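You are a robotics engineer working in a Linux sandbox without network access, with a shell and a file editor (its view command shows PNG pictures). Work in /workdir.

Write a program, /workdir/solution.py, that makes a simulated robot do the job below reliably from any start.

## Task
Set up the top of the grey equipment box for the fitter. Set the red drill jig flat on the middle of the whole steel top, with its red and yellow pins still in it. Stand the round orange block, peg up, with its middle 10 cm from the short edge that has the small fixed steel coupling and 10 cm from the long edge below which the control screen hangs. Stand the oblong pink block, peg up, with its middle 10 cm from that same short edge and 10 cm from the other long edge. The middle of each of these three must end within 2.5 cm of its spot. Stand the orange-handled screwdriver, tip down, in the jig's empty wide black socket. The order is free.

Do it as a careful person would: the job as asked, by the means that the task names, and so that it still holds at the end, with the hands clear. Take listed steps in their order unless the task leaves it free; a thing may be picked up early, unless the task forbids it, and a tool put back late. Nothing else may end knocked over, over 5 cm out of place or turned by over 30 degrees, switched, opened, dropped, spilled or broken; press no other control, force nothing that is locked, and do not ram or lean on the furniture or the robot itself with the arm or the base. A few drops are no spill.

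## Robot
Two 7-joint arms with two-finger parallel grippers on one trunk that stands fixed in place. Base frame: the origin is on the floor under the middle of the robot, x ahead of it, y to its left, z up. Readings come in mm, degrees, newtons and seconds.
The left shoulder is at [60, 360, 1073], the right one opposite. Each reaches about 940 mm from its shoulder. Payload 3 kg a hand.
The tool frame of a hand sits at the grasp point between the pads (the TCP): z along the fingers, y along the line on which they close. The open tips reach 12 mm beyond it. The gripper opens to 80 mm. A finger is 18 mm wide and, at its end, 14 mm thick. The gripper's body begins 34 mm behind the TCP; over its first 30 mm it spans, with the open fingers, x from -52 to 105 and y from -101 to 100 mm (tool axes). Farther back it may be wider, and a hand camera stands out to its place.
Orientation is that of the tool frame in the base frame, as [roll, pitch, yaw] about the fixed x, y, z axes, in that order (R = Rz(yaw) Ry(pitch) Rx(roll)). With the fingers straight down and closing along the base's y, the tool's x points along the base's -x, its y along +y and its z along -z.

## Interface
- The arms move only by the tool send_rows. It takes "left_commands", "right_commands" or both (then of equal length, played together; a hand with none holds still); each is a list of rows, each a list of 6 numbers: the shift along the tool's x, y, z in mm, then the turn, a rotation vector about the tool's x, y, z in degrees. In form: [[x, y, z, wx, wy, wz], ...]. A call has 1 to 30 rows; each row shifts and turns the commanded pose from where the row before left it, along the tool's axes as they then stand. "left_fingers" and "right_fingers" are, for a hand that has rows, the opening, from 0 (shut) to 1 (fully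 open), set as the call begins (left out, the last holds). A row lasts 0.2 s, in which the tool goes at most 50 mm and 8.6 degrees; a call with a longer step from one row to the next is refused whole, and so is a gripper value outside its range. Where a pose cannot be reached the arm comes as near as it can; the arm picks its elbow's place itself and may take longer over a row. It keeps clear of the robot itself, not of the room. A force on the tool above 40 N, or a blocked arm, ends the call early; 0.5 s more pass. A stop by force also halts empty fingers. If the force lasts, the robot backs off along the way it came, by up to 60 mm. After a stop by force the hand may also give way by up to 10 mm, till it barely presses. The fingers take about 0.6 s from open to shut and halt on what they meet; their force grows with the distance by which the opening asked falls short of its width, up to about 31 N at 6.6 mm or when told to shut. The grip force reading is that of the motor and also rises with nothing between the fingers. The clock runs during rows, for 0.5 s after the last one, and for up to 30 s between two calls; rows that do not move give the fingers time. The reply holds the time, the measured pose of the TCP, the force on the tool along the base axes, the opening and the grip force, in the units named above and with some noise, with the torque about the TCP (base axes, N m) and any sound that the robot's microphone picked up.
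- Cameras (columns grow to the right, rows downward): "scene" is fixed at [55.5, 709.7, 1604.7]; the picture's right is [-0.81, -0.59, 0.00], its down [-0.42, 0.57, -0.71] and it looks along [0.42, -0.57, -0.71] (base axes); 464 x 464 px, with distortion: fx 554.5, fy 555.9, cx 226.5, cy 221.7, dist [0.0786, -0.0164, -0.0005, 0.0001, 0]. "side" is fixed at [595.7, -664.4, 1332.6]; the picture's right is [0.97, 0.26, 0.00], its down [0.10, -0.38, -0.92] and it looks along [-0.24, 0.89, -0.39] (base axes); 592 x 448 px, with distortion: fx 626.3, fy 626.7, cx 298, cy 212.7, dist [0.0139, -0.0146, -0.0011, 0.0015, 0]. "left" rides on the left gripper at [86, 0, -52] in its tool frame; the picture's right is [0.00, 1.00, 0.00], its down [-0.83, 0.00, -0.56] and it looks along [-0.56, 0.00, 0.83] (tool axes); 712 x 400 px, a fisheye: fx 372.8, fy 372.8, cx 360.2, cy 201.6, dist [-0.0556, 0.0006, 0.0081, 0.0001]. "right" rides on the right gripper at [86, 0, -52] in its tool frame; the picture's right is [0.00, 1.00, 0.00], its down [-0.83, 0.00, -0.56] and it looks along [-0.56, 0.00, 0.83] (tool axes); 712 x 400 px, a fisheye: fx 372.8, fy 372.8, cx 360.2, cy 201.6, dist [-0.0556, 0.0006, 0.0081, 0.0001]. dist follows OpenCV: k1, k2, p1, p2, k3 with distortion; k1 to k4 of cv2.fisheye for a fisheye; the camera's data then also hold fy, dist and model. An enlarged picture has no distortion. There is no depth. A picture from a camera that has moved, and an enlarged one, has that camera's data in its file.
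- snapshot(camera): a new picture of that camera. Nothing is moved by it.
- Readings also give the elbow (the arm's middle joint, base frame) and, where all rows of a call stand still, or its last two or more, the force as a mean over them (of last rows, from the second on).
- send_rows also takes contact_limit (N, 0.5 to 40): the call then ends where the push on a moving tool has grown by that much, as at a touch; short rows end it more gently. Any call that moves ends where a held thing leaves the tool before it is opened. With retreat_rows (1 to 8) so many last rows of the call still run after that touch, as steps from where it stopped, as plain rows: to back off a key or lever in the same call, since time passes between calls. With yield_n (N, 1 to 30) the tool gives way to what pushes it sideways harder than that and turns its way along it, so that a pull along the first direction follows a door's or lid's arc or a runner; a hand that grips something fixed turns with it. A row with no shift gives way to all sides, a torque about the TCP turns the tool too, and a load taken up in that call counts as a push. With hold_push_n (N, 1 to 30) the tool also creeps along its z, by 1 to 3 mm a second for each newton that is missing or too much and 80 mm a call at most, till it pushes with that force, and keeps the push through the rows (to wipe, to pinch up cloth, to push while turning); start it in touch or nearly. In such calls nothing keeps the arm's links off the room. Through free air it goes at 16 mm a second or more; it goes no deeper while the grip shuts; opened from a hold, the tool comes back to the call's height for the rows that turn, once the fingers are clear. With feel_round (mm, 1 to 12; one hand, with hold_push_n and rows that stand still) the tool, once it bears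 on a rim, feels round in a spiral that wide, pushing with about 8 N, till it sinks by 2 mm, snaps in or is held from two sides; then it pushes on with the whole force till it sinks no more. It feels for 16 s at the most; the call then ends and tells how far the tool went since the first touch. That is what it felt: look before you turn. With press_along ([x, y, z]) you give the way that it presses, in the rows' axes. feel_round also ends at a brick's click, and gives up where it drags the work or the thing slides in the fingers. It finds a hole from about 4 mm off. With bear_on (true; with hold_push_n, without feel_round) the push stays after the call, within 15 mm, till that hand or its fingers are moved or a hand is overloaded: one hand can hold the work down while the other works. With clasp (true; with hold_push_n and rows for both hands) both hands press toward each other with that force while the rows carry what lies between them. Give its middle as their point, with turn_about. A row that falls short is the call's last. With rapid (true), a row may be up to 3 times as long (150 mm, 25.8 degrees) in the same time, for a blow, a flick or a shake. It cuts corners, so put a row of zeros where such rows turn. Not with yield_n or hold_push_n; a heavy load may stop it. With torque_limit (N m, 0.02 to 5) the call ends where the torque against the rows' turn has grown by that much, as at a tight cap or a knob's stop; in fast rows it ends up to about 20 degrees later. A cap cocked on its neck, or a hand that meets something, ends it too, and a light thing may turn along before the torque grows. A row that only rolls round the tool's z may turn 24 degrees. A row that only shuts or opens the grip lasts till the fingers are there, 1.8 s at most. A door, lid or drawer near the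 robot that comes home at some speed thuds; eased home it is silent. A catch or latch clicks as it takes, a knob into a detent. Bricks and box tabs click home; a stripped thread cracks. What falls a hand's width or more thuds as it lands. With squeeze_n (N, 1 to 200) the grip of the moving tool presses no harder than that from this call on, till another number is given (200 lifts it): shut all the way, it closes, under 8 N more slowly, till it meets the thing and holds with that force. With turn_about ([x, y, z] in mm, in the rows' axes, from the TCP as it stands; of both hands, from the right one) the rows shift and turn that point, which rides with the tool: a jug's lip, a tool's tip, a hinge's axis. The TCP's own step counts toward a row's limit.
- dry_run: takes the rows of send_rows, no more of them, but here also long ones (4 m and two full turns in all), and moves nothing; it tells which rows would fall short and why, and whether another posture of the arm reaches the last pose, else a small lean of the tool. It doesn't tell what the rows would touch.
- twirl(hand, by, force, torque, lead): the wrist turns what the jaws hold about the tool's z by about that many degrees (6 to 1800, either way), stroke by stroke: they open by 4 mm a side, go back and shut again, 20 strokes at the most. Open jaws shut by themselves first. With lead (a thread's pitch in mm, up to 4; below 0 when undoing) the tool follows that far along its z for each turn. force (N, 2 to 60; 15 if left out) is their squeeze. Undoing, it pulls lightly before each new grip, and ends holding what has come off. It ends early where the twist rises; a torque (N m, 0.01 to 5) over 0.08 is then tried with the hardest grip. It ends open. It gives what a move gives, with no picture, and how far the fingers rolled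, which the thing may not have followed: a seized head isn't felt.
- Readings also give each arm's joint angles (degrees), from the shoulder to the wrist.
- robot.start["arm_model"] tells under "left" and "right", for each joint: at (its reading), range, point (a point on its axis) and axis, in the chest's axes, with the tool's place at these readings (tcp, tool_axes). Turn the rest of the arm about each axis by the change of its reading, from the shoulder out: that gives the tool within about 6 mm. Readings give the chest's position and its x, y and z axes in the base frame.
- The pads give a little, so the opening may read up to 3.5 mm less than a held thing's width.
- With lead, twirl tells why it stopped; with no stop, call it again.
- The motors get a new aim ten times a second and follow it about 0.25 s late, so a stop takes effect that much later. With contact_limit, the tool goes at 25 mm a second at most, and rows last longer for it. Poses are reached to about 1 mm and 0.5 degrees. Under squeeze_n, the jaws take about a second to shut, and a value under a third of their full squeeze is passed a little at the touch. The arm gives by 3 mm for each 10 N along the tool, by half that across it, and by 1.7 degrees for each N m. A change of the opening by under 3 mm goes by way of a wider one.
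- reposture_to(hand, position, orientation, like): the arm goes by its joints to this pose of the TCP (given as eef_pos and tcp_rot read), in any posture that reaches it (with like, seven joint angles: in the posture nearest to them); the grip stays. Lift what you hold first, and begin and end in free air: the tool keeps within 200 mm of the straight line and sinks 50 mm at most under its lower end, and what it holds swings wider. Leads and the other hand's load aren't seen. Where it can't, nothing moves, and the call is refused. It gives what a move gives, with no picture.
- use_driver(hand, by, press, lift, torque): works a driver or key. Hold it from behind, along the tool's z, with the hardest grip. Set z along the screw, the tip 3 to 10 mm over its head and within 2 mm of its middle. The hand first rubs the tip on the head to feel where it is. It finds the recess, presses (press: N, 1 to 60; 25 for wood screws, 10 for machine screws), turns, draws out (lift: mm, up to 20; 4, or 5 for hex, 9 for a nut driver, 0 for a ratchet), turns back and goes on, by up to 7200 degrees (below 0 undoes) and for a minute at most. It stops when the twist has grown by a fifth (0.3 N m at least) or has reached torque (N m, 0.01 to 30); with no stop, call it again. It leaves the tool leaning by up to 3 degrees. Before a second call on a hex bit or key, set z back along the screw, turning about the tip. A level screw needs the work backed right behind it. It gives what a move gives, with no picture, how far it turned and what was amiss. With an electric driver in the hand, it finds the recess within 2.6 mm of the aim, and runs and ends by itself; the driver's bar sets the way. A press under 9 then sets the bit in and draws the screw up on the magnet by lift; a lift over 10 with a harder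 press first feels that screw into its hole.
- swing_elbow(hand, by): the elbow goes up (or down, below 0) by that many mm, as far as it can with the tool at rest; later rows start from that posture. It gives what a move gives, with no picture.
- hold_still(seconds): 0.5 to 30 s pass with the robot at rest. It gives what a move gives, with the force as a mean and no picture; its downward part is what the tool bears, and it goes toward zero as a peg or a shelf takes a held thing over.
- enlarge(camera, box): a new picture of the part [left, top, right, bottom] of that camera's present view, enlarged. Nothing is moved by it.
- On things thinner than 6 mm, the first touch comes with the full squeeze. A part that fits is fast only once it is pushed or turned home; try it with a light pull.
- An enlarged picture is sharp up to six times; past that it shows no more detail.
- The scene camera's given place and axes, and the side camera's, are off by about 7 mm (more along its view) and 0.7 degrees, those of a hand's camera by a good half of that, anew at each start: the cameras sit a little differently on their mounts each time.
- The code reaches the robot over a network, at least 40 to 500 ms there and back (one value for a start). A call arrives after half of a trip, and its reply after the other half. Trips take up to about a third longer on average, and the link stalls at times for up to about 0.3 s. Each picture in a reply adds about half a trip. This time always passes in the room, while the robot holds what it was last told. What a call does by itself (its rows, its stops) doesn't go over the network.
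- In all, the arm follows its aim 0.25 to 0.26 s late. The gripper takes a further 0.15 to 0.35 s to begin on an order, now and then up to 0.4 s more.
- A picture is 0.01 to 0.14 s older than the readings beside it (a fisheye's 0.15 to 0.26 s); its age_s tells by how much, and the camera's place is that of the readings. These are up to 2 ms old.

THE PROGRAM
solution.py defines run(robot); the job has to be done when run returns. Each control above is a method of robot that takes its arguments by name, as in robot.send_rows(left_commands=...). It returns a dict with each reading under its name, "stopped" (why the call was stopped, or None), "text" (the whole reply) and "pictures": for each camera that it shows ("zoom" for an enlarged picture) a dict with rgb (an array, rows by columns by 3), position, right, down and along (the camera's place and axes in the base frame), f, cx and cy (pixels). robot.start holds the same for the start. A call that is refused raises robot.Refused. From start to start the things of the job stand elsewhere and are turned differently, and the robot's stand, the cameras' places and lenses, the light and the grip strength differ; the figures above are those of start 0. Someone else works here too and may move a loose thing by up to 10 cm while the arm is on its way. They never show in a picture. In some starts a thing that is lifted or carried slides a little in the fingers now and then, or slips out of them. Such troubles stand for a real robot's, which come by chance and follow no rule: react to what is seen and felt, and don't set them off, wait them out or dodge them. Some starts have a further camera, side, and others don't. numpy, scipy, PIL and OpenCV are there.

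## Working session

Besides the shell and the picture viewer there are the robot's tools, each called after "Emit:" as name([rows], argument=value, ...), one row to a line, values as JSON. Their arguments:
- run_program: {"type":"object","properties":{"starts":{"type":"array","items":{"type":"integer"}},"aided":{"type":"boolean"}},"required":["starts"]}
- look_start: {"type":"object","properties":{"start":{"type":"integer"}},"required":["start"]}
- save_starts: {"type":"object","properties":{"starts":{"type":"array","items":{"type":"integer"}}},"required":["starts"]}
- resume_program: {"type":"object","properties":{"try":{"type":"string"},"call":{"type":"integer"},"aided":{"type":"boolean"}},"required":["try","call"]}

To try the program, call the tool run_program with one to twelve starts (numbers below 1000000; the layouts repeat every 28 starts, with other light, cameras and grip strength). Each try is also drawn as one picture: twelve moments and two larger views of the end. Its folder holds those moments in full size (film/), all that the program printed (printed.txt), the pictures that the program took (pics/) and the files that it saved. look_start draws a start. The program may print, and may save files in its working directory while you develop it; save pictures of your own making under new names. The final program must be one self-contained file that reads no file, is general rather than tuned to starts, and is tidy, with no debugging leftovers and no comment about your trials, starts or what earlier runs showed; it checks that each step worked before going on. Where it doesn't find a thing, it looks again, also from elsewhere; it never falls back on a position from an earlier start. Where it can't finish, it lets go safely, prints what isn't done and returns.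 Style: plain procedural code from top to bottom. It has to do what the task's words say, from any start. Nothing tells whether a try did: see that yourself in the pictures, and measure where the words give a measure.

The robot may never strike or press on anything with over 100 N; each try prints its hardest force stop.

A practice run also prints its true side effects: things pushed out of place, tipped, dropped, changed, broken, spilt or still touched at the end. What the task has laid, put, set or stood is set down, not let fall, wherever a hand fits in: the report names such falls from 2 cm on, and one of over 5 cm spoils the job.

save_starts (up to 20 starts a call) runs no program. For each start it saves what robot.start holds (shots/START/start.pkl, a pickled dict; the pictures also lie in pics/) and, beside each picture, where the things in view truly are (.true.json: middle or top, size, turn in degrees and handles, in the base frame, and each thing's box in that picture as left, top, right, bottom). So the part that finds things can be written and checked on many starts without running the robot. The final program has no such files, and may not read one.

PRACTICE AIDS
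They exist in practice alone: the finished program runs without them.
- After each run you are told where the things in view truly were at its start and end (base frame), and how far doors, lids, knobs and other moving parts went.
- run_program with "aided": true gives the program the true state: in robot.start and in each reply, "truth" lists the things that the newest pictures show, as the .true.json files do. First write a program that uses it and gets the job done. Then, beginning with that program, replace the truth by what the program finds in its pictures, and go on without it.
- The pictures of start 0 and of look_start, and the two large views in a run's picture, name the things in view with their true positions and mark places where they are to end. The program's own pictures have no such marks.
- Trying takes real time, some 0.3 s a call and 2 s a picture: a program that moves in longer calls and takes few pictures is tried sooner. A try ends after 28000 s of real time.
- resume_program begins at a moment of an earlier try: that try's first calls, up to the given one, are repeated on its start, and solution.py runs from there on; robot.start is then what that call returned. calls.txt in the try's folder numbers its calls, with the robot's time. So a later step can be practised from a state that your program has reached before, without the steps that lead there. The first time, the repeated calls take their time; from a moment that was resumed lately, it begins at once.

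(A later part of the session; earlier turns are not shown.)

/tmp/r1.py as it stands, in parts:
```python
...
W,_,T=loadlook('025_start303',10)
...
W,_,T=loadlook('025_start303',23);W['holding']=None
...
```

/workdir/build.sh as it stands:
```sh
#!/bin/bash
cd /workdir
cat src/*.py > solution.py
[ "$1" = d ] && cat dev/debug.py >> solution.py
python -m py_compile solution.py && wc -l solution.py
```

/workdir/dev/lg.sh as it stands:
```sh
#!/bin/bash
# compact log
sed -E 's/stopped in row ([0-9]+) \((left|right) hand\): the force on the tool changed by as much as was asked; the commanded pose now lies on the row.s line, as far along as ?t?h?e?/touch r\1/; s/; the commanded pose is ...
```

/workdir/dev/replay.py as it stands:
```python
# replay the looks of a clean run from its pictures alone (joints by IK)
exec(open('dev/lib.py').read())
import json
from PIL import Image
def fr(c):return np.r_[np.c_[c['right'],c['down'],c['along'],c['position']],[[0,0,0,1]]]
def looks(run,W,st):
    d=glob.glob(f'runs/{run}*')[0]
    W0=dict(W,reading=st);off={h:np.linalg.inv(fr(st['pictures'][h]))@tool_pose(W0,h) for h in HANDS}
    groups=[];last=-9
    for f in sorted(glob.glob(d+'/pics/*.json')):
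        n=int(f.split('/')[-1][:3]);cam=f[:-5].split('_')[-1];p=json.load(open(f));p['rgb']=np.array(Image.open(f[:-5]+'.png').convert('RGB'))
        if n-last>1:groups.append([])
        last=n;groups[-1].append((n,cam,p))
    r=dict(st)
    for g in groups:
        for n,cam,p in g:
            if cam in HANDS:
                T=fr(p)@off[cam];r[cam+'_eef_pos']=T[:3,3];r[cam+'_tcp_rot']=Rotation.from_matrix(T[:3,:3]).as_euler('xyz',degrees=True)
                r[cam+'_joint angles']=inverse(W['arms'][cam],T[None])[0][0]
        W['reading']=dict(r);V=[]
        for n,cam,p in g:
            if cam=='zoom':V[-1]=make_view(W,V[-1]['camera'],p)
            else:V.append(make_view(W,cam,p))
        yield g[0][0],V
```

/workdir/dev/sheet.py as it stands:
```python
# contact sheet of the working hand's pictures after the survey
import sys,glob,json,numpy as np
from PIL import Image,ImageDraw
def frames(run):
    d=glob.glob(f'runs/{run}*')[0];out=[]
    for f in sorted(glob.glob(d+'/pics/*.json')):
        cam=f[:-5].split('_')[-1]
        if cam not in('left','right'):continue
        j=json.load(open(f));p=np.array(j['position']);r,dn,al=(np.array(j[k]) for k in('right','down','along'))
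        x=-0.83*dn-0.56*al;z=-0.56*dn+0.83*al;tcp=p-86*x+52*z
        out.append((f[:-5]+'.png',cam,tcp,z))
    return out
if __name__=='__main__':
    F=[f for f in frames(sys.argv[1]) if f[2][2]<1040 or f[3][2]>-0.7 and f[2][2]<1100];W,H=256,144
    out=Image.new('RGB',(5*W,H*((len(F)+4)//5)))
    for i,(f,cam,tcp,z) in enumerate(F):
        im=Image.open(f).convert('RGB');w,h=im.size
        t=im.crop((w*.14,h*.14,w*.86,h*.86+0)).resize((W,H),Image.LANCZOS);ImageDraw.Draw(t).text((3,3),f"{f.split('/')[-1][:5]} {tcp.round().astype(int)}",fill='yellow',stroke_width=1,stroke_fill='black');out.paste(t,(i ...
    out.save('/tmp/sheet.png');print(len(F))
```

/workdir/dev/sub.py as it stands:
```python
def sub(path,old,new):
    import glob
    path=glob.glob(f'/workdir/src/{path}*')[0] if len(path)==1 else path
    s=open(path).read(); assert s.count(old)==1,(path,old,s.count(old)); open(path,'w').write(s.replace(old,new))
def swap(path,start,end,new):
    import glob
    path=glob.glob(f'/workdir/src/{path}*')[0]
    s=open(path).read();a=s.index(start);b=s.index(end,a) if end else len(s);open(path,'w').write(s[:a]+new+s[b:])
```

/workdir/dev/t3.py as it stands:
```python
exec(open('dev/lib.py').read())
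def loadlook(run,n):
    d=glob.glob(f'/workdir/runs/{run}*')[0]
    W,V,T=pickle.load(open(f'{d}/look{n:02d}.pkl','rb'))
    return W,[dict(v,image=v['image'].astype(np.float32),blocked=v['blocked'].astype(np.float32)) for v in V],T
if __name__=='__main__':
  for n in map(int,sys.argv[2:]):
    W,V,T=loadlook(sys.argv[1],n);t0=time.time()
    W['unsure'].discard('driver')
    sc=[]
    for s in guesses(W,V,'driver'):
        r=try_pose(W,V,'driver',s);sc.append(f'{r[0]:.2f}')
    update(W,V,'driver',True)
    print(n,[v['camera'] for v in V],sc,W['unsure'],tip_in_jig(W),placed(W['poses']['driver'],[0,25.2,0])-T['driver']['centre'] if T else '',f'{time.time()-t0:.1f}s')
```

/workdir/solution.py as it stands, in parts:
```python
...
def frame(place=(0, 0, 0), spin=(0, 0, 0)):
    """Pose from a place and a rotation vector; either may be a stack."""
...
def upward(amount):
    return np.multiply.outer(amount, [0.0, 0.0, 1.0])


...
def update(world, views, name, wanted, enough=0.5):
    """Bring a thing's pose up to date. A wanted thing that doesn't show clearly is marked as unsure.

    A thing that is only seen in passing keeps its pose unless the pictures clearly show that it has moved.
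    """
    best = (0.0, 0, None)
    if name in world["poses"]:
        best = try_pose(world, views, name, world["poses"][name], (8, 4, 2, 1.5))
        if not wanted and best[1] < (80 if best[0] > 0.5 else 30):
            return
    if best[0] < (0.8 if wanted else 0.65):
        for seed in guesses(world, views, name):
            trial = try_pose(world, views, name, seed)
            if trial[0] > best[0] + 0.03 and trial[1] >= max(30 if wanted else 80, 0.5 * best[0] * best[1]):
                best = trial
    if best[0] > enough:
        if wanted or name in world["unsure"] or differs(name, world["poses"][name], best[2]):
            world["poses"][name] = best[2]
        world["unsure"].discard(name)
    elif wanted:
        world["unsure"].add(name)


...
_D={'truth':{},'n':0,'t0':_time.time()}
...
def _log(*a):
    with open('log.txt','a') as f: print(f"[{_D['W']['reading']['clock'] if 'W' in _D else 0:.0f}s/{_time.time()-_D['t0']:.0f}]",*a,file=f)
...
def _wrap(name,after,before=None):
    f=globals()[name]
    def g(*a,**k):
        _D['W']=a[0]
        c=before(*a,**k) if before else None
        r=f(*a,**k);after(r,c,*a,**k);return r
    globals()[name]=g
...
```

```bash
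cd /workdir; python - <<'E'
exec(open('dev/sub.py').read())
sub('e','''    if best[0] > enough:
''','''    if best[0] > (enough if wanted else 0.65):
''')
E
export OMP_NUM_THREADS=1 OPENBLAS_NUM_THREADS=1; python /tmp/r1.py | sed -E "s/\['.*'\]//" | cut -c1-80
./build.sh d; cat >> solution.py <<'E'
_wrap('tell_ends_apart',lambda r,c,W,V:_log('  ends',c,'->',W['poses']['driver'][:3,1],W['unsure']),lambda W,V:W['poses']['driver'][:3,1])
_np=next_plan
def next_plan(W,jobs):
    if jobs==['driver'] and 'flip' not in _D:
        _D['flip']=1;W['poses']['driver']=W['poses']['driver']@frame(spin=upward(180));_log('INJECT FLIP')
    return _np(W,jobs)
E
```

```text
43 round  [602.55  65.29 880.02] [-0.  1.  0.] set() {'jig': array([862., 141.])
68 round  [602.55  65.29 880.02] [-0.  1.  0.] set() {'jig': array([862., 141.])
72 round  [602.55  65.29 880.02] [-0.  1.  0.] set() {'jig': array([862., 141.])
93 round  [602.55  65.29 880.02] [-0.  1.  0.] set() {'jig': array([862., 141.])
100 jig  [602.55  65.29 880.02] [-0.  1.  0.] set() {'jig': array([862., 141.]),
123 jig  [602.55  65.29 880.02] [-0.  1.  0.] set() {'jig': array([752.,  93.]),
130 oblong  [602.55  65.29 880.02] [-0.  1.  0.] set() {'jig': array([752.,  93.
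153 oblong  [602.55  65.29 880.02] [-0.  1.  0.] set() {'jig': array([752.,  93.
161 oblong  [602.55  65.29 880.02] [-0.  1.  0.] set() {'jig': array([752.,  93.
181 oblong  [602.55  65.29 880.02] [-0.  1.  0.] set() {'jig': array([752.,  93.
188 oblong  [602.55  65.29 880.02] [-0.  1.  0.] set() {'jig': array([752.,  93.
209 oblong  [602.55  65.29 880.02] [-0.  1.  0.] set() {'jig': array([752.,  93.
217 driver  [602.33  66.39 880.02] [0. 1. 0.] set() {'jig': array([752.,  93.]),
262 driver  [603.22  64.86 880.02] [0. 1. 0.] set() {'jig': array([752.,  93.]),
217 0 True  [602.33  66.36 880.  ] [0. 1. 0.]
217 180 True  [602.33  66.54 880.  ] [-0.  1.  0.]
262 0 True  [603.22  64.84 880.  ] [0. 1. 0.]
262 180 True  [603.23  65.03 880.  ] [0. 1. 0.]
278 0 True  [603.29  64.17 880.  ] [0. 1. 0.]
278 180 True  [603.29  64.19 880.02] [0. 1. 0.]
1525 solution.py
```

Emit:
run_program(starts=[303,237], aided=true)

```text
start 303: the program ran to its end; ended at 379 s after 222 calls; force stops 0; side effects: none; picture: runs/026_start303/film.png
truly, at the start (base frame, mm): drill jig middle [862.0, 140.0, 887.0], turned 0.0 degrees; equipment box top top [752.0, 40.0, 866.0], turned 0.0 degrees; round locating nest middle [578.0, 360.0, 907.0], turned 0.0 degrees; oblong locating nest middle [917.0, 365.0, 907.0], turned 1.0 degrees; torque driver middle [602.0, 90.0, 879.0], turned 0.0 degrees; jig's bush socket top [862.0, 205.0, 867.0], turned 0.0 degrees; coupling dust cap middle [748.0, -215.0, 909.0], turned 0.0 degrees; sealed kit pack middle [743.0, 355.0, 906.0], turned 1.0 degrees; pendant stop button middle [509.0, -30.0, 803.0], slid to 0.0 (shut 0.0, open 5.0); sealed kit pack middle [741.0, 355.0, 879.0], turned 0.0 degrees; pendant power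 switch middle [509.0, 150.0, 795.0], turned to 90.0 degrees (shut 0.0, open 90.0); red locating pin middle [862.0, 75.0, 919.0], turned 0.0 degrees
truly, at the end (base frame, mm): drill jig middle [753.0, 92.0, 887.0], turned -1.0 degrees; equipment box top top [752.0, 40.0, 866.0], turned 0.0 degrees; round locating nest middle [626.0, -151.0, 907.0], turned 0.0 degrees; oblong locating nest middle [875.0, -150.0, 907.0], turned 1.0 degrees; torque driver middle [758.0, 162.0, 951.0], turned -8.0 degrees; jig's bush socket top [754.0, 157.0, 867.0], turned -1.0 degrees
truly, parts that move: pendant stop button slides from 0 (shut) to 5 (open) mm: 0 at the start, 0 to 0 on the way, 0 at the end; pendant power switch turns from 0 (shut) to 90 (open) degrees: 90 at the start, 90 to 90 on the way, 90 at the end; antenna turns from 0 (shut) to 180 (open) degrees: 0 at the start, 0 to 0 on the way, 0 at the end; emergency stop button slides from 0 (shut) to 6 (open) mm: 0 at the start, 0 to 0 on the way, 0 at the end; equipment box door turns from 0 (shut) to 110 (open) degrees: 0 at the start, 0 to 0 on the way, 0 at the end
Done: all four things are in their places.

start 237: the program ran to its end; ended at 329 s after 195 calls; force stops 0; side effects: none; picture: runs/026_start237/film.png
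truly, at the start (base frame, mm): drill jig middle [664.0, 186.0, 887.0], turned 0.0 degrees; equipment box top top [554.0, 86.0, 866.0], turned 0.0 degrees; round locating nest middle [380.0, 406.0, 907.0], turned 0.0 degrees; oblong locating nest middle [719.0, 411.0, 907.0], turned 1.0 degrees; torque driver middle [404.0, 136.0, 879.0], turned 0.0 degrees; jig's bush socket top [664.0, 251.0, 867.0], turned 0.0 degrees; coupling dust cap middle [550.0, -169.0, 909.0], turned 0.0 degrees; sealed kit pack middle [545.0, 401.0, 906.0], turned 1.0 degrees; sealed kit pack middle [543.0, 401.0, 879.0], turned 0.0 degrees; red locating pin middle [664.0, 121.0, 919.0], turned 0.0 degrees; yellow locating pin middle [664.0, 186.0, 911.0], turned 0.0 degrees
truly, at the end (base frame, mm): drill jig middle [556.0, 135.0, 887.0], turned 0.0 degrees; equipment box top top [554.0, 86.0, 866.0], turned 0.0 degrees; round locating nest middle [429.0, -109.0, 907.0], turned 1.0 degrees; oblong locating nest middle [680.0, -107.0, 907.0], turned 1.0 degrees; torque driver middle [563.0, 190.0, 949.0], turned 58.0 degrees; jig's bush socket top [556.0, 200.0, 867.0], turned 0.0 degrees; sealed kit pack middle [545.0, 401.0, 906.0], turned 1.0 degrees; coupling dust cap middle [550.0, -169.0, 909.0], turned 0.0 degrees; sealed kit pack middle [543.0, 401.0, 879.0], turned 0.0 degrees
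truly, parts that move: equipment box isolator turns from 0 (shut) to 90 (open) degrees: 90 at the start, 90 to 90 on the way, 90 at the end; pendant stop button slides from 0 (shut) to 5 (open) mm: 0 at the start, 0 to 0 on the way, 0 at the end; pendant power switch turns from 0 (shut) to 90 (open) degrees: 90 at the start, 90 to 90 on the way, 90 at the end; antenna turns from 0 (shut) to 180 (open) degrees: 0 at the start, 0 to 0 on the way, 0 at the end; emergency stop button slides from 0 (shut) to 6 (open) mm: 0 at the start, 0 to 0 on the way, 0 at the end; blue reset button slides from 0 (shut) to 3 (open) mm: -0 at the start, -0 to -0 on the way, -0 at the end; equipment box door turns from 0 (shut) to 110 (open) degrees: 0 at the start, 0 to 0 on the way, 0 at the end
Done: all four things are in their places.
```

```bash
cd /workdir; for r in 026_start303 026_start237; do echo == $r; dev/lg.sh $r 150 | sed -n '/INJECT/,$p' | sed -E 's/jig:[^ ]+ oblong:[^ ]+ round:[^ ]+ //; s/\| jig.*driver/| driver/'; done; ./build.sh; cp solution.py /tmp/clean_v4.py; grep -n -i -E "truth|debug|pickle|open\(" solution.py; python -m pyflakes solution.py 2>&1 | head
```

```text
== 026_start303
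[300s/345] INJECT FLIP
[300s/348] plan_stand 20
[300s/348] PLAN driver left h-90 t27 at[602.8 63.9 884.9] c20 az50 lev27 camUP
[313s/359] ends [0. 1. 0.] -> [0. 1. 0.] set()
[313s/359] look 25 ['driver'] True driver:0.78/213>0.92/202 packs:0.00/0 | jig [0.5 1.7] oblong [0.6 0.6] ro
[313s/359] pick gave up
[313s/362] plan_stand 18
[313s/362] PLAN driver left h-90 t-20 at[602.4 68.5 885.1] c18 az-90 lev20 camDN
[321s/369] ends [0. 1. 0.] -> [0. 1. 0.] set()
[321s/369] look 26 ['driver'] True driver:0.92/238 packs:0.00/0 | jig [0.5 1.7] oblong [0.6 0.6] round [0.7 
[333s/377] reach True [-0.2 0.2 2.2] [-0.4 0.3 -0. ]
[335s/379] fingers left 0 -> 29.5 41.7 [0.1, 0.3, -0.5]
[336s/388] look 27 ['driver'] True driver:0.79/248>0.82/255 packs:0.85/55 | jig [0.5 1.7] oblong [0.6 0.6] ro
[336s/389] plan_stand 10
[344s/405] look 28 ['driver'] True driver:0.76/320>0.83/327 packs:0.52/11 | jig [0.5 1.7] oblong [0.6 0.6] 
[344s/405] tip [-153.7 -92.2 61.6] 0.9613576541453986
[344s/405] plan_stand 9
[352s/420] look 29 ['driver'] True driver:0.80/332>0.86/342 packs:0.63/93>0.63/93 | jig [0.5 1.7] o
[352s/420] tip [-0.5 0.8 60.8] 0.33915824418040846
[365s/433] stop left touch r11 [753.9 160.7 973.9] [-0.3, 0.0, -1.2] [-0.02, 0.01, 0.03] 29.2
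[365s/433] seat True
[366s/434] fingers left 53.2 -> 53.0 0.1 [0.2, 0.0, 0.1]
[376s/445] look 30 ('round', 'jig', 'oblong', 'driver') True driver:0.92/169 packs:0.94/204 | jig [0.6 1.2]
[376s/445] tip [-0.9 -1.2 -0.1] 5.016766728029665
[379s/449] END
== 026_start237
[245s/283] INJECT FLIP
[245s/286] plan_stand 23
[245s/286] PLAN driver right h90 t-27 at[404.6 108.6 885.2] c23 az60 lev27 camDN
[261s/298] ends [-0. 1. 0.] -> [-0. 1. 0.] set()
[261s/298] look 22 ['driver'] True driver:0.69/221>0.92/197 packs:0.87/84 | jig [-0. -1.2] oblong [-1. -1.8] 
[261s/298] pick gave up
[261s/300] plan_stand 21
[261s/300] PLAN driver right h90 t27 at[405.4 113.5 885.2] c21 az-10 lev27 camUP
[268s/307] ends [-0. 1. 0.] -> [-0. 1. 0.] set()
[268s/307] look 23 ['driver'] True driver:0.92/210 packs:0.91/125 | jig [-0. -1.2] oblong [-1. -1.8] round [0
[281s/314] reach True [0.7 0.4 0.2] [0.1 -0.2 -0.4]
[282s/316] fingers right 0 -> 29.6 28.9 [0.2, 0.0, -0.4]
[283s/326] look 24 ['driver'] True driver:0.88/402 packs:0.65/59 | jig [-0. -1.2] oblong [-1. -1.8] round [0.5
[283s/326] plan_stand 14
[292s/341] look 25 ['driver'] True driver:0.61/549>0.71/549 packs:0.83/53 | jig [-0. -1.2] oblong [-1. -1.
[292s/341] tip [-148.1 -95.8 59.4] 2.6443141863004316
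[292s/341] plan_stand 9
[300s/356] look 26 ['driver'] True driver:0.74/500>0.81/500 packs:0.66/185 | jig [-0. -1.2] oblong 
[300s/356] tip [0.3 2.7 60.3] 0.8774931618874725
[314s/368] stop right touch r12 [552.2 199.4 975.4] [0.6, 0.4, -0.1] [0.0, 0.03, 0.01] 29.6
[314s/368] seat True
[316s/369] fingers right 53.6 -> 53.6 0.0 [0.1, 2.0, 0.3]
[325s/381] look 27 ('round', 'jig', 'oblong', 'driver') True driver:0.66/168>0.87/170 packs:0.76/235 | jig 
[325s/381] tip [-2.9 7.3 0.1] 13.415186871586958
[329s/385] END
1444 solution.py
python3.13: No module named pyflakes
```

Emit:
run_program(starts=[308,310,313,316,319,321,324,326,328,331,333,335], aided=false)

```text
start 308: the program ran to its end; ended at 361 s after 254 calls; force stops 0; side effects: none; picture: runs/027_start308/film.png
truly, at the start (base frame, mm): drill jig middle [369.0, 110.0, 887.0], turned 180.0 degrees; equipment box top top [479.0, 210.0, 866.0], turned 180.0 degrees; round locating nest middle [653.0, -110.0, 907.0], turned 180.0 degrees; oblong locating nest middle [314.0, -115.0, 907.0], turned -179.0 degrees; torque driver middle [629.0, 160.0, 879.0], turned 180.0 degrees; jig's bush socket top [369.0, 45.0, 867.0], turned 180.0 degrees; red locating pin middle [369.0, 175.0, 919.0], turned 180.0 degrees; sealed kit pack middle [488.0, -105.0, 906.0], turned -179.0 degrees; coupling dust cap middle [484.0, 465.0, 909.0], turned 180.0 degrees; sealed kit pack middle [490.0, -105.0, 879.0], turned 180.0 degrees; yellow locating pin middle [369.0, 110.0, 911.0], turned 180.0 degrees; pendant power switch middle [723.0, 100.0, 795.0], turned to 90.0 degrees (shut 0.0, open 90.0)
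truly, at the end (base frame, mm): drill jig middle [479.0, 157.0, 887.0], turned 180.0 degrees; equipment box top top [479.0, 210.0, 866.0], turned 180.0 degrees; round locating nest middle [603.0, 402.0, 907.0], turned -180.0 degrees; oblong locating nest middle [354.0, 402.0, 907.0], turned 121.0 degrees; torque driver middle [474.0, 91.0, 951.0], turned 114.0 degrees; jig's bush socket top [479.0, 92.0, 867.0], turned 180.0 degrees; coupling dust cap middle [484.0, 465.0, 909.0], turned 180.0 degrees
truly, parts that move: pendant power switch turns from 0 (shut) to 90 (open) degrees: 90 at the start, 90 to 90 on the way, 90 at the end; equipment box isolator turns from 0 (shut) to 90 (open) degrees: 90 at the start, 90 to 90 on the way, 90 at the end; pendant stop button slides from 0 (shut) to 5 (open) mm: 0 at the start, 0 to 0 on the way, 0 at the end; antenna turns from 0 (shut) to 180 (open) degrees: 0 at the start, 0 to 0 on the way, 0 at the end; emergency stop button slides from 0 (shut) to 6 (open) mm: 0 at the start, 0 to 0 on the way, -0 at the end; equipment box door turns from 0 (shut) to 110 (open) degrees: 0 at the start, 0 to 0 on the way, 0 at the end
Done: all four things are in their places.

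start 310: the program ran to its end; ended at 350 s after 221 calls; force stops 0; side effects: none; picture: runs/027_start310/film.png
truly, at the start (base frame, mm): drill jig middle [664.0, 77.0, 887.0], turned 0.0 degrees; equipment box top top [554.0, -23.0, 866.0], turned 0.0 degrees; round locating nest middle [380.0, 297.0, 907.0], turned 0.0 degrees; oblong locating nest middle [719.0, 302.0, 907.0], turned 1.0 degrees; torque driver middle [404.0, 27.0, 879.0], turned 0.0 degrees; jig's bush socket top [664.0, 142.0, 867.0], turned 0.0 degrees; sealed kit pack middle [545.0, 292.0, 906.0], turned 1.0 degrees; coupling dust cap middle [550.0, -278.0, 909.0], turned 0.0 degrees; sealed kit pack middle [543.0, 292.0, 879.0], turned 0.0 degrees; red locating pin middle [664.0, 12.0, 919.0], turned 0.0 degrees; yellow locating pin middle [664.0, 77.0, 911.0], turned 0.0 degrees
truly, at the end (base frame, mm): drill jig middle [554.0, 27.0, 887.0], turned 0.0 degrees; equipment box top top [554.0, -23.0, 866.0], turned 0.0 degrees; round locating nest middle [429.0, -216.0, 907.0], turned -3.0 degrees; oblong locating nest middle [675.0, -212.0, 907.0], turned 91.0 degrees; torque driver middle [556.0, 87.0, 951.0], turned -40.0 degrees; jig's bush socket top [554.0, 92.0, 867.0], turned 0.0 degrees; coupling dust cap middle [550.0, -278.0, 909.0], turned 0.0 degrees; sealed kit pack middle [545.0, 292.0, 906.0], turned 1.0 degrees; sealed kit pack middle [543.0, 292.0, 879.0], turned 0.0 degrees
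truly, parts that move: pendant power switch turns from 0 (shut) to 90 (open) degrees: 90 at the start, 90 to 90 on the way, 90 at the end; pendant stop button slides from 0 (shut) to 5 (open) mm: 0 at the start, 0 to 0 on the way, 0 at the end; antenna turns from 0 (shut) to 180 (open) degrees: 0 at the start, 0 to 0 on the way, 0 at the end; emergency stop button slides from 0 (shut) to 6 (open) mm: 0 at the start, 0 to 0 on the way, 0 at the end; equipment box door turns from 0 (shut) to 110 (open) degrees: 0 at the start, 0 to 0 on the way, 0 at the end; blue reset button slides from 0 (shut) to 3 (open) mm: -0 at the start, -0 to -0 on the way, -0 at the end
Done: all four things are in their places.

start 313: the program ran to its end; ended at 330 s after 198 calls; force stops 0; side effects: none; picture: runs/027_start313/film.png
truly, at the start (base frame, mm): drill jig middle [728.0, 140.0, 887.0], turned 0.0 degrees; equipment box top top [618.0, 40.0, 866.0], turned 0.0 degrees; round locating nest middle [444.0, 360.0, 907.0], turned 0.0 degrees; oblong locating nest middle [783.0, 365.0, 907.0], turned 1.0 degrees; torque driver middle [468.0, 90.0, 879.0], turned 0.0 degrees; jig's bush socket top [728.0, 205.0, 867.0], turned 0.0 degrees; coupling dust cap middle [614.0, -215.0, 909.0], turned 0.0 degrees; sealed kit pack middle [609.0, 355.0, 906.0], turned 1.0 degrees; red locating pin middle [728.0, 75.0, 919.0], turned 0.0 degrees; sealed kit pack middle [607.0, 355.0, 879.0], turned 0.0 degrees; yellow locating pin middle [728.0, 140.0, 911.0], turned 0.0 degrees
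truly, at the end (base frame, mm): drill jig middle [616.0, 91.0, 887.0], turned 0.0 degrees; equipment box top top [618.0, 40.0, 866.0], turned 0.0 degrees; round locating nest middle [493.0, -151.0, 907.0], turned 1.0 degrees; oblong locating nest middle [741.0, -153.0, 907.0], turned -29.0 degrees; torque driver middle [615.0, 154.0, 951.0], turned -1.0 degrees; jig's bush socket top [616.0, 156.0, 867.0], turned 0.0 degrees; coupling dust cap middle [614.0, -215.0, 909.0], turned 0.0 degrees; sealed kit pack middle [609.0, 355.0, 906.0], turned 1.0 degrees
truly, parts that move: equipment box isolator turns from 0 (shut) to 90 (open) degrees: 90 at the start, 90 to 90 on the way, 90 at the end; pendant stop button slides from 0 (shut) to 5 (open) mm: 0 at the start, 0 to 0 on the way, 0 at the end; pendant power switch turns from 0 (shut) to 90 (open) degrees: 90 at the start, 90 to 90 on the way, 90 at the end; antenna turns from 0 (shut) to 180 (open) degrees: 0 at the start, 0 to 0 on the way, 0 at the end; emergency stop button slides from 0 (shut) to 6 (open) mm: 0 at the start, 0 to 0 on the way, 0 at the end; blue reset button slides from 0 (shut) to 3 (open) mm: -0 at the start, -0 to -0 on the way, -0 at the end; equipment box door turns from 0 (shut) to 110 (open) degrees: 0 at the start, 0 to 0 on the way, 0 at the end
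Done: all four things are in their places.

start 316: the program ran to its end; ended at 303 s after 165 calls; force stops 0; side effects: none; picture: runs/027_start316/film.png
truly, at the start (base frame, mm): drill jig middle [714.0, 297.0, 887.0], turned 0.0 degrees; equipment box top top [604.0, 197.0, 866.0], turned 0.0 degrees; round locating nest middle [430.0, 517.0, 907.0], turned 0.0 degrees; oblong locating nest middle [769.0, 522.0, 907.0], turned 1.0 degrees; torque driver middle [454.0, 247.0, 879.0], turned 0.0 degrees; jig's bush socket top [714.0, 362.0, 867.0], turned 0.0 degrees; coupling dust cap middle [600.0, -58.0, 909.0], turned 0.0 degrees; sealed kit pack middle [595.0, 512.0, 906.0], turned 1.0 degrees; sealed kit pack middle [593.0, 512.0, 879.0], turned 0.0 degrees; red locating pin middle [714.0, 232.0, 919.0], turned 0.0 degrees; yellow locating pin middle [714.0, 297.0, 911.0], turned 0.0 degrees
truly, at the end (base frame, mm): drill jig middle [603.0, 248.0, 887.0], turned 0.0 degrees; equipment box top top [604.0, 197.0, 866.0], turned 0.0 degrees; round locating nest middle [479.0, 4.0, 907.0], turned 0.0 degrees; oblong locating nest middle [729.0, 5.0, 907.0], turned 1.0 degrees; torque driver middle [606.0, 318.0, 951.0], turned -1.0 degrees; jig's bush socket top [602.0, 313.0, 867.0], turned 0.0 degrees; sealed kit pack middle [595.0, 512.0, 906.0], turned 1.0 degrees; sealed kit pack middle [593.0, 512.0, 879.0], turned 0.0 degrees
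truly, parts that move: pendant stop button slides from 0 (shut) to 5 (open) mm: 0 at the start, 0 to 0 on the way, 0 at the end; pendant power switch turns from 0 (shut) to 90 (open) degrees: 90 at the start, 90 to 90 on the way, 90 at the end; emergency stop button slides from 0 (shut) to 6 (open) mm: 0 at the start, 0 to 0 on the way, -0 at the end; equipment box isolator turns from 0 (shut) to 90 (open) degrees: 90 at the start, 90 to 90 on the way, 90 at the end; antenna turns from 0 (shut) to 180 (open) degrees: 0 at the start, 0 to 0 on the way, 0 at the end; blue reset button slides from 0 (shut) to 3 (open) mm: -0 at the start, -0 to -0 on the way, -0 at the end; equipment box door turns from 0 (shut) to 110 (open) degrees: 0 at the start, 0 to 0 on the way, 0 at the end
Done: all four things are in their places.

start 319: the program ran to its end; ended at 504 s after 349 calls; force stops 0; side effects: none; picture: runs/027_start319/film.png
truly, at the start (base frame, mm): drill jig middle [588.0, 140.0, 887.0], turned 0.0 degrees; equipment box top top [478.0, 40.0, 866.0], turned 0.0 degrees; round locating nest middle [304.0, 360.0, 907.0], turned 0.0 degrees; oblong locating nest middle [643.0, 365.0, 907.0], turned 1.0 degrees; torque driver middle [328.0, 90.0, 879.0], turned 0.0 degrees; jig's bush socket top [588.0, 205.0, 867.0], turned 0.0 degrees; sealed kit pack middle [469.0, 355.0, 906.0], turned 1.0 degrees; coupling dust cap middle [474.0, -215.0, 909.0], turned 0.0 degrees; sealed kit pack middle [467.0, 355.0, 879.0], turned 0.0 degrees; red locating pin middle [588.0, 75.0, 919.0], turned 0.0 degrees; yellow locating pin middle [588.0, 140.0, 911.0], turned 0.0 degrees
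truly, at the end (base frame, mm): drill jig middle [477.0, 88.0, 887.0], turned -1.0 degrees; equipment box top top [478.0, 40.0, 866.0], turned 0.0 degrees; round locating nest middle [352.0, -154.0, 907.0], turned 0.0 degrees; oblong locating nest middle [603.0, -154.0, 907.0], turned 1.0 degrees; torque driver middle [478.0, 154.0, 951.0], turned 79.0 degrees; jig's bush socket top [478.0, 153.0, 867.0], turned -1.0 degrees; coupling dust cap middle [474.0, -215.0, 909.0], turned 0.0 degrees; sealed kit pack middle [469.0, 355.0, 906.0], turned 1.0 degrees; sealed kit pack middle [467.0, 355.0, 879.0], turned 0.0 degrees
truly, parts that move: pendant power switch turns from 0 (shut) to 90 (open) degrees: 90 at the start, 90 to 90 on the way, 90 at the end; pendant stop button slides from 0 (shut) to 5 (open) mm: 0 at the start, 0 to 0 on the way, 0 at the end; antenna turns from 0 (shut) to 180 (open) degrees: 0 at the start, 0 to 0 on the way, 0 at the end; equipment box door turns from 0 (shut) to 110 (open) degrees: 0 at the start, 0 to 0 on the way, 0 at the end; emergency stop button slides from 0 (shut) to 6 (open) mm: 0 at the start, 0 to 0 on the way, 0 at the end
Done: all four things are in their places.

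start 321: the program ran to its end; ended at 355 s after 216 calls; force stops 0; side effects: none; picture: runs/027_start321/film.png
truly, at the start (base frame, mm): drill jig middle [664.0, 186.0, 887.0], turned 0.0 degrees; equipment box top top [554.0, 86.0, 866.0], turned 0.0 degrees; round locating nest middle [380.0, 406.0, 907.0], turned 0.0 degrees; oblong locating nest middle [719.0, 411.0, 907.0], turned 1.0 degrees; torque driver middle [404.0, 136.0, 879.0], turned 0.0 degrees; jig's bush socket top [664.0, 251.0, 867.0], turned 0.0 degrees; coupling dust cap middle [550.0, -169.0, 909.0], turned 0.0 degrees; sealed kit pack middle [545.0, 401.0, 906.0], turned 1.0 degrees; red locating pin middle [664.0, 121.0, 919.0], turned 0.0 degrees; sealed kit pack middle [543.0, 401.0, 879.0], turned 0.0 degrees; yellow locating pin middle [664.0, 186.0, 911.0], turned 0.0 degrees; pendant stop button middle [311.0, 16.0, 803.0], slid to 0.0 (shut 0.0, open 5.0); emergency stop button middle [687.0, -231.0, 749.0], slid to 0.0 (shut 0.0, open 6.0)
truly, at the end (base frame, mm): drill jig middle [554.0, 140.0, 887.0], turned 0.0 degrees; equipment box top top [554.0, 86.0, 866.0], turned 0.0 degrees; round locating nest middle [429.0, -104.0, 907.0], turned 0.0 degrees; oblong locating nest middle [680.0, -105.0, 907.0], turned 1.0 degrees; torque driver middle [542.0, 203.0, 949.0], turned 90.0 degrees; jig's bush socket top [555.0, 205.0, 867.0], turned 0.0 degrees; sealed kit pack middle [545.0, 401.0, 906.0], turned 1.0 degrees; coupling dust cap middle [550.0, -169.0, 909.0], turned 0.0 degrees; sealed kit pack middle [543.0, 401.0, 879.0], turned 0.0 degrees
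truly, parts that move: pendant stop button slides from 0 (shut) to 5 (open) mm: 0 at the start, 0 to 0 on the way, 0 at the end; emergency stop button slides from 0 (shut) to 6 (open) mm: 0 at the start, 0 to 0 on the way, 0 at the end; pendant power switch turns from 0 (shut) to 90 (open) degrees: 90 at the start, 90 to 90 on the way, 90 at the end; antenna turns from 0 (shut) to 180 (open) degrees: 0 at the start, 0 to 0 on the way, 0 at the end; blue reset button slides from 0 (shut) to 3 (open) mm: -0 at the start, -0 to -0 on the way, -0 at the end; equipment box isolator turns from 0 (shut) to 90 (open) degrees: 90 at the start, 90 to 90 on the way, 90 at the end; equipment box door turns from 0 (shut) to 110 (open) degrees: 0 at the start, 0 to 0 on the way, 0 at the end
Done: all four things are in their places.

start 324: the program ran to its end; ended at 888 s after 719 calls; force stops 0; side effects: none; picture: runs/027_start324/film.png
truly, at the start (base frame, mm): drill jig middle [714.0, 276.0, 887.0], turned 0.0 degrees; equipment box top top [604.0, 176.0, 866.0], turned 0.0 degrees; round locating nest middle [430.0, 496.0, 907.0], turned 0.0 degrees; oblong locating nest middle [769.0, 501.0, 907.0], turned 1.0 degrees; torque driver middle [454.0, 226.0, 879.0], turned 0.0 degrees; jig's bush socket top [714.0, 341.0, 867.0], turned 0.0 degrees; coupling dust cap middle [600.0, -79.0, 909.0], turned 0.0 degrees; sealed kit pack middle [595.0, 491.0, 906.0], turned 1.0 degrees; sealed kit pack middle [593.0, 491.0, 879.0], turned 0.0 degrees; red locating pin middle [714.0, 211.0, 919.0], turned 0.0 degrees; pendant stop button middle [361.0, 106.0, 803.0], slid to 0.0 (shut 0.0, open 5.0); yellow locating pin middle [714.0, 276.0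, 911.0], turned 0.0 degrees
truly, at the end (base frame, mm): drill jig middle [698.0, 278.0, 887.0], turned -3.0 degrees; equipment box top top [604.0, 176.0, 866.0], turned 0.0 degrees; round locating nest middle [479.0, -18.0, 907.0], turned 0.0 degrees; oblong locating nest middle [769.0, 501.0, 907.0], turned 1.0 degrees; torque driver middle [454.0, 226.0, 879.0], turned 0.0 degrees; jig's bush socket top [700.0, 342.0, 867.0], turned -3.0 degrees; sealed kit pack middle [595.0, 491.0, 906.0], turned 1.0 degrees; sealed kit pack middle [593.0, 491.0, 879.0], turned 0.0 degrees
truly, parts that move: pendant stop button slides from 0 (shut) to 5 (open) mm: 0 at the start, 0 to 0 on the way, 0 at the end; pendant power switch turns from 0 (shut) to 90 (open) degrees: 90 at the start, 90 to 90 on the way, 90 at the end; equipment box isolator turns from 0 (shut) to 90 (open) degrees: 90 at the start, 90 to 90 on the way, 90 at the end; emergency stop button slides from 0 (shut) to 6 (open) mm: 0 at the start, 0 to 0 on the way, 0 at the end; antenna turns from 0 (shut) to 180 (open) degrees: 0 at the start, 0 to 0 on the way, 0 at the end; blue reset button slides from 0 (shut) to 3 (open) mm: -0 at the start, -0 to -0 on the way, -0 at the end; equipment box door turns from 0 (shut) to 110 (open) degrees: 0 at the start, 0 to 0 on the way, 0 at the end
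Not done: the drill jig is not seen in its place; the oblong block is not seen in its place; the screwdriver is not seen in its place.

start 326: the program ran to its end; ended at 352 s after 223 calls; force stops 0; side effects: none; picture: runs/027_start326/film.png
truly, at the start (base frame, mm): drill jig middle [799.0, 140.0, 887.0], turned 0.0 degrees; equipment box top top [689.0, 40.0, 866.0], turned 0.0 degrees; round locating nest middle [515.0, 360.0, 907.0], turned 0.0 degrees; oblong locating nest middle [854.0, 365.0, 907.0], turned 1.0 degrees; torque driver middle [539.0, 90.0, 879.0], turned 0.0 degrees; jig's bush socket top [799.0, 205.0, 867.0], turned 0.0 degrees; coupling dust cap middle [685.0, -215.0, 909.0], turned 0.0 degrees; red locating pin middle [799.0, 75.0, 919.0], turned 0.0 degrees; sealed kit pack middle [680.0, 355.0, 906.0], turned 1.0 degrees; sealed kit pack middle [678.0, 355.0, 879.0], turned 0.0 degrees; yellow locating pin middle [799.0, 140.0, 911.0], turned 0.0 degrees; pendant stop button middle [446.0, -30.0, 803.0], slid to 0.0 (shut 0.0, open 5.0)
truly, at the end (base frame, mm): drill jig middle [689.0, 92.0, 887.0], turned 0.0 degrees; equipment box top top [689.0, 40.0, 866.0], turned 0.0 degrees; round locating nest middle [563.0, -151.0, 907.0], turned 0.0 degrees; oblong locating nest middle [812.0, -152.0, 907.0], turned -29.0 degrees; torque driver middle [690.0, 159.0, 951.0], turned 0.0 degrees; jig's bush socket top [689.0, 157.0, 867.0], turned 0.0 degrees
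truly, parts that move: pendant stop button slides from 0 (shut) to 5 (open) mm: 0 at the start, 0 to 0 on the way, 0 at the end; pendant power switch turns from 0 (shut) to 90 (open) degrees: 90 at the start, 90 to 90 on the way, 90 at the end; equipment box isolator turns from 0 (shut) to 90 (open) degrees: 90 at the start, 90 to 90 on the way, 90 at the end; antenna turns from 0 (shut) to 180 (open) degrees: 0 at the start, 0 to 0 on the way, 0 at the end; emergency stop button slides from 0 (shut) to 6 (open) mm: 0 at the start, 0 to 0 on the way, 0 at the end; equipment box door turns from 0 (shut) to 110 (open) degrees: 0 at the start, 0 to 0 on the way, 0 at the end
Done: all four things are in their places.

start 328: the program ran to its end; ended at 341 s after 195 calls; force stops 0; side effects: none; picture: runs/027_start328/film.png
truly, at the start (base frame, mm): drill jig middle [821.0, 140.0, 887.0], turned 0.0 degrees; equipment box top top [711.0, 40.0, 866.0], turned 0.0 degrees; round locating nest middle [537.0, 360.0, 907.0], turned 0.0 degrees; oblong locating nest middle [876.0, 365.0, 907.0], turned 1.0 degrees; torque driver middle [561.0, 90.0, 879.0], turned 0.0 degrees; jig's bush socket top [821.0, 205.0, 867.0], turned 0.0 degrees; sealed kit pack middle [702.0, 355.0, 906.0], turned 1.0 degrees; coupling dust cap middle [707.0, -215.0, 909.0], turned 0.0 degrees; sealed kit pack middle [700.0, 355.0, 879.0], turned 0.0 degrees; red locating pin middle [821.0, 75.0, 919.0], turned 0.0 degrees; yellow locating pin middle [821.0, 140.0, 911.0], turned 0.0 degrees; pendant power switch middle [468.0, 150.0, 795.0], turned to 90.0 degrees (shut 0.0, open 90.0)
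truly, at the end (base frame, mm): drill jig middle [711.0, 92.0, 887.0], turned -1.0 degrees; equipment box top top [711.0, 40.0, 866.0], turned 0.0 degrees; round locating nest middle [585.0, -152.0, 907.0], turned 0.0 degrees; oblong locating nest middle [835.0, -153.0, 907.0], turned 2.0 degrees; torque driver middle [712.0, 156.0, 951.0], turned 0.0 degrees; jig's bush socket top [712.0, 157.0, 867.0], turned -1.0 degrees
truly, parts that move: pendant power switch turns from 0 (shut) to 90 (open) degrees: 90 at the start, 90 to 90 on the way, 90 at the end; pendant stop button slides from 0 (shut) to 5 (open) mm: 0 at the start, 0 to 0 on the way, 0 at the end; equipment box isolator turns from 0 (shut) to 90 (open) degrees: 90 at the start, 90 to 90 on the way, 90 at the end; antenna turns from 0 (shut) to 180 (open) degrees: 0 at the start, 0 to 0 on the way, 0 at the end; emergency stop button slides from 0 (shut) to 6 (open) mm: 0 at the start, 0 to 0 on the way, -0 at the end; equipment box door turns from 0 (shut) to 110 (open) degrees: 0 at the start, 0 to 0 on the way, 0 at the end
Done: all four things are in their places.

start 331: the program ran to its end; ended at 413 s after 254 calls; force stops 0; side effects: none; picture: runs/027_start331/film.png
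truly, at the start (base frame, mm): drill jig middle [862.0, 140.0, 887.0], turned 0.0 degrees; equipment box top top [752.0, 40.0, 866.0], turned 0.0 degrees; round locating nest middle [578.0, 360.0, 907.0], turned 0.0 degrees; oblong locating nest middle [917.0, 365.0, 907.0], turned 1.0 degrees; torque driver middle [602.0, 90.0, 879.0], turned 0.0 degrees; jig's bush socket top [862.0, 205.0, 867.0], turned 0.0 degrees; coupling dust cap middle [748.0, -215.0, 909.0], turned 0.0 degrees; sealed kit pack middle [743.0, 355.0, 906.0], turned 1.0 degrees; sealed kit pack middle [741.0, 355.0, 879.0], turned 0.0 degrees; pendant stop button middle [509.0, -30.0, 803.0], slid to 0.0 (shut 0.0, open 5.0); pendant power switch middle [509.0, 150.0, 795.0], turned to 90.0 degrees (shut 0.0, open 90.0); red locating pin middle [862.0, 75.0, 919.0], turned 0.0 degrees; yellow locating pin middle [862.0, 140.0, 911.0], turned 0.0 degrees
truly, at the end (base frame, mm): drill jig middle [751.0, 88.0, 887.0], turned -7.0 degrees; equipment box top top [752.0, 40.0, 866.0], turned 0.0 degrees; round locating nest middle [626.0, -153.0, 907.0], turned 0.0 degrees; oblong locating nest middle [876.0, -150.0, 907.0], turned 1.0 degrees; torque driver middle [758.0, 145.0, 951.0], turned -2.0 degrees; jig's bush socket top [759.0, 152.0, 867.0], turned -7.0 degrees
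truly, parts that move: pendant stop button slides from 0 (shut) to 5 (open) mm: 0 at the start, 0 to 0 on the way, 0 at the end; pendant power switch turns from 0 (shut) to 90 (open) degrees: 90 at the start, 90 to 90 on the way, 90 at the end; equipment box isolator turns from 0 (shut) to 90 (open) degrees: 90 at the start, 90 to 90 on the way, 90 at the end; antenna turns from 0 (shut) to 180 (open) degrees: 0 at the start, 0 to 0 on the way, 0 at the end; emergency stop button slides from 0 (shut) to 6 (open) mm: 0 at the start, 0 to 0 on the way, 0 at the end; blue reset button slides from 0 (shut) to 3 (open) mm: -0 at the start, -0 to -0 on the way, -0 at the end; equipment box door turns from 0 (shut) to 110 (open) degrees: 0 at the start, 0 to 0 on the way, 0 at the end
Done: all four things are in their places.

start 333: the program ran to its end; ended at 1015 s after 744 calls; force stops 0; side effects: none; picture: runs/027_start333/film.png
truly, at the start (base frame, mm): drill jig middle [617.0, 140.0, 887.0], turned 0.0 degrees; equipment box top top [507.0, 40.0, 866.0], turned 0.0 degrees; round locating nest middle [333.0, 360.0, 907.0], turned 0.0 degrees; oblong locating nest middle [672.0, 365.0, 907.0], turned 1.0 degrees; torque driver middle [357.0, 90.0, 879.0], turned 0.0 degrees; jig's bush socket top [617.0, 205.0, 867.0], turned 0.0 degrees; sealed kit pack middle [498.0, 355.0, 906.0], turned 1.0 degrees; sealed kit pack middle [496.0, 355.0, 879.0], turned 0.0 degrees; red locating pin middle [617.0, 75.0, 919.0], turned 0.0 degrees; coupling dust cap middle [503.0, -215.0, 909.0], turned 0.0 degrees; yellow locating pin middle [617.0, 140.0, 911.0], turned 0.0 degrees
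truly, at the end (base frame, mm): drill jig middle [604.0, 121.0, 887.0], turned -5.0 degrees; equipment box top top [507.0, 40.0, 866.0], turned 0.0 degrees; round locating nest middle [380.0, -153.0, 907.0], turned 0.0 degrees; oblong locating nest middle [672.0, 365.0, 907.0], turned 1.0 degrees; torque driver middle [357.0, 90.0, 879.0], turned 0.0 degrees; jig's bush socket top [609.0, 186.0, 867.0], turned -5.0 degrees; coupling dust cap middle [503.0, -215.0, 909.0], turned 0.0 degrees; sealed kit pack middle [498.0, 355.0, 906.0], turned 1.0 degrees; sealed kit pack middle [496.0, 355.0, 879.0], turned 0.0 degrees
truly, parts that move: pendant power switch turns from 0 (shut) to 90 (open) degrees: 90 at the start, 90 to 90 on the way, 90 at the end; pendant stop button slides from 0 (shut) to 5 (open) mm: 0 at the start, 0 to 0 on the way, 0 at the end; equipment box isolator turns from 0 (shut) to 90 (open) degrees: 90 at the start, 90 to 90 on the way, 90 at the end; equipment box door turns from 0 (shut) to 110 (open) degrees: 0 at the start, 0 to 0 on the way, 0 at the end; emergency stop button slides from 0 (shut) to 6 (open) mm: 0 at the start, 0 to 0 on the way, 0 at the end
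Not done: the drill jig is not seen in its place; the oblong block is not seen in its place; the screwdriver is not seen in its place.

start 335: the program ran to its end; ended at 312 s after 171 calls; force stops 0; side effects: none; picture: runs/027_start335/film.png
truly, at the start (base frame, mm): drill jig middle [664.0, 328.0, 887.0], turned 0.0 degrees; equipment box top top [554.0, 228.0, 866.0], turned 0.0 degrees; round locating nest middle [380.0, 548.0, 907.0], turned 0.0 degrees; oblong locating nest middle [719.0, 553.0, 907.0], turned 1.0 degrees; torque driver middle [404.0, 278.0, 879.0], turned 0.0 degrees; jig's bush socket top [664.0, 393.0, 867.0], turned 0.0 degrees; sealed kit pack middle [545.0, 543.0, 906.0], turned 1.0 degrees; coupling dust cap middle [550.0, -27.0, 909.0], turned 0.0 degrees; sealed kit pack middle [543.0, 543.0, 879.0], turned 0.0 degrees; red locating pin middle [664.0, 263.0, 919.0], turned 0.0 degrees; yellow locating pin middle [664.0, 328.0, 911.0], turned 0.0 degrees; pendant power switch middle [311.0, 338.0, 795.0], turned to 90.0 degrees (shut 0.0, open 90.0)
truly, at the end (base frame, mm): drill jig middle [554.0, 277.0, 887.0], turned 0.0 degrees; equipment box top top [554.0, 228.0, 866.0], turned 0.0 degrees; round locating nest middle [428.0, 35.0, 907.0], turned 0.0 degrees; oblong locating nest middle [679.0, 34.0, 907.0], turned 2.0 degrees; torque driver middle [542.0, 343.0, 949.0], turned -47.0 degrees; jig's bush socket top [554.0, 342.0, 867.0], turned 0.0 degrees; sealed kit pack middle [545.0, 543.0, 906.0], turned 1.0 degrees; sealed kit pack middle [543.0, 543.0, 879.0], turned 0.0 degrees
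truly, parts that move: pendant power switch turns from 0 (shut) to 90 (open) degrees: 90 at the start, 90 to 90 on the way, 90 at the end; pendant stop button slides from 0 (shut) to 5 (open) mm: 0 at the start, 0 to 0 on the way, 0 at the end; emergency stop button slides from 0 (shut) to 6 (open) mm: 0 at the start, 0 to 0 on the way, 0 at the end; equipment box isolator turns from 0 (shut) to 90 (open) degrees: 90 at the start, 90 to 90 on the way, 90 at the end; blue reset button slides from 0 (shut) to 3 (open) mm: -0 at the start, -0 to -0 on the way, -0 at the end; antenna turns from 0 (shut) to 180 (open) degrees: 0 at the start, 0 to 0 on the way, 0 at the end; equipment box door turns from 0 (shut) to 110 (open) degrees: 0 at the start, 0 to 0 on the way, 0 at the end
Done: all four things are in their places.
```

```bash
cd /workdir; for r in 324 333; do echo == $r; cut -c1-60 runs/027_start$r/calls.txt | sed -n '58,125p' | awk '{printf "%s:%s:%s ",$1,$2,substr($4,1,4)}'; echo; done; python - <<'E'
import sys;sys.path.insert(0,'dev')
from sheet import frames
import numpy as np
for r in ('324','333'):
    print(r,[ (f.split('/')[-1][:5],*t.round().astype(int).tolist()) for f,c,t,z in frames('027_start'+r) if t[2]<940][:14])
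E
```

```text
== 324
58:131.0:repo 59:133.0:send 60:134.1:hold 61:134.2:snap 62:134.4:snap 63:136.2:send 64:137.1:send 65:137.9:send 66:140.3:send 67:141.2:send 68:142.0:send 69:142.8:send 70:146.1:send 71:147.8:send 72:149.0:hold 73:149.1:snap 74:150.2:send 75:151.6:send 76:152.8:send 77:154.3:send 78:155.1:send 79:156.2:hold 80:156.4:snap 81:156.6:snap 82:158.8:send 83:161.7:repo 84:162.9:send 85:164.1:hold 86:164.2:snap 87:164.4:snap 88:165.4:send 89:166.2:send 90:167.1:send 91:169.5:send 92:170.4:send 93:171.2:send 94:172.0:send 95:175.3:send 96:177.0:send 97:178.1:hold 98:178.3:snap 99:179.4:send 100:180.7:send 101:181.9:send 102:183.3:send 103:184.2:send 104:185.3:hold 105:185.6:snap 106:185.8:snap 107:188.1:send 108:191.0:repo 109:192.3:send 110:193.4:hold 111:193.5:snap 112:193.7:snap 113:194.7:send 114:195.6:send 115:196.4:send 116:198.8:send 117:199.7:send 118:200.5:send 119:201.3:send 120:204.6:send 121:205.8:send 122:207.0:hold 123:207.1:snap 124:208.2:send 125:209.5:send 
== 333
58:147.9:snap 59:150.4:send 60:152.7:repo 61:155.6:repo 62:157.6:send 63:158.9:hold 64:159.1:snap 65:159.4:snap 66:160.6:send 67:161.5:send 68:162.4:send 69:164.9:send 70:165.9:send 71:166.8:send 72:167.7:send 73:171.0:send 74:172.9:send 75:174.1:hold 76:174.3:snap 77:175.6:send 78:176.9:send 79:178.2:send 80:179.7:send 81:180.6:send 82:181.8:hold 83:182.1:snap 84:182.4:snap 85:184.0:send 86:185.2:hold 87:185.4:snap 88:185.8:snap 89:186.9:send 90:187.8:send 91:188.8:send 92:191.3:send 93:192.2:send 94:193.2:send 95:194.1:send 96:197.4:send 97:199.2:send 98:200.4:hold 99:200.7:snap 100:201.9:send 101:203.2:send 102:204.7:send 103:206.2:send 104:207.2:send 105:208.4:hold 106:208.6:snap 107:208.9:snap 108:210.5:send 109:211.7:hold 110:211.9:snap 111:212.3:snap 112:215.0:send 113:218.3:send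 114:220.2:send 115:221.4:hold 116:221.7:snap 117:223.1:send 118:224.2:send 119:225.7:send 120:226.8:send 121:228.0:hold 122:228.2:snap 123:228.5:snap 124:230.8:send 125:233.0:repo 
324 [('055_l', 431, 496, 918), ('087_l', 715, 277, 910), ('115_l', 716, 277, 909), ('143_l', 713, 274, 909), ('168_l', 712, 274, 911), ('194_l', 713, 275, 910), ('221_l', 713, 274, 910), ('241_l', 713, 274, 909), ('265_l', 712, 272, 910), ('288_l', 709, 273, 910), ('313_l', 709, 275, 911), ('338_l', 709, 275, 910), ('361_l', 707, 277, 910), ('383_l', 710, 278, 910)]
333 [('059_r', 335, 360, 919), ('092_l', 616, 137, 910), ('117_l', 615, 135, 910), ('136_l', 616, 134, 911), ('161_r', 620, 136, 910), ('190_l', 619, 135, 910), ('218_r', 620, 136, 909), ('246_l', 618, 133, 910), ('269_l', 615, 133, 911), ('295_l', 613, 131, 910), ('316_l', 614, 129, 910), ('341_l', 617, 130, 909), ('365_l', 614, 127, 910), ('391_l', 615, 127, 910)]
```

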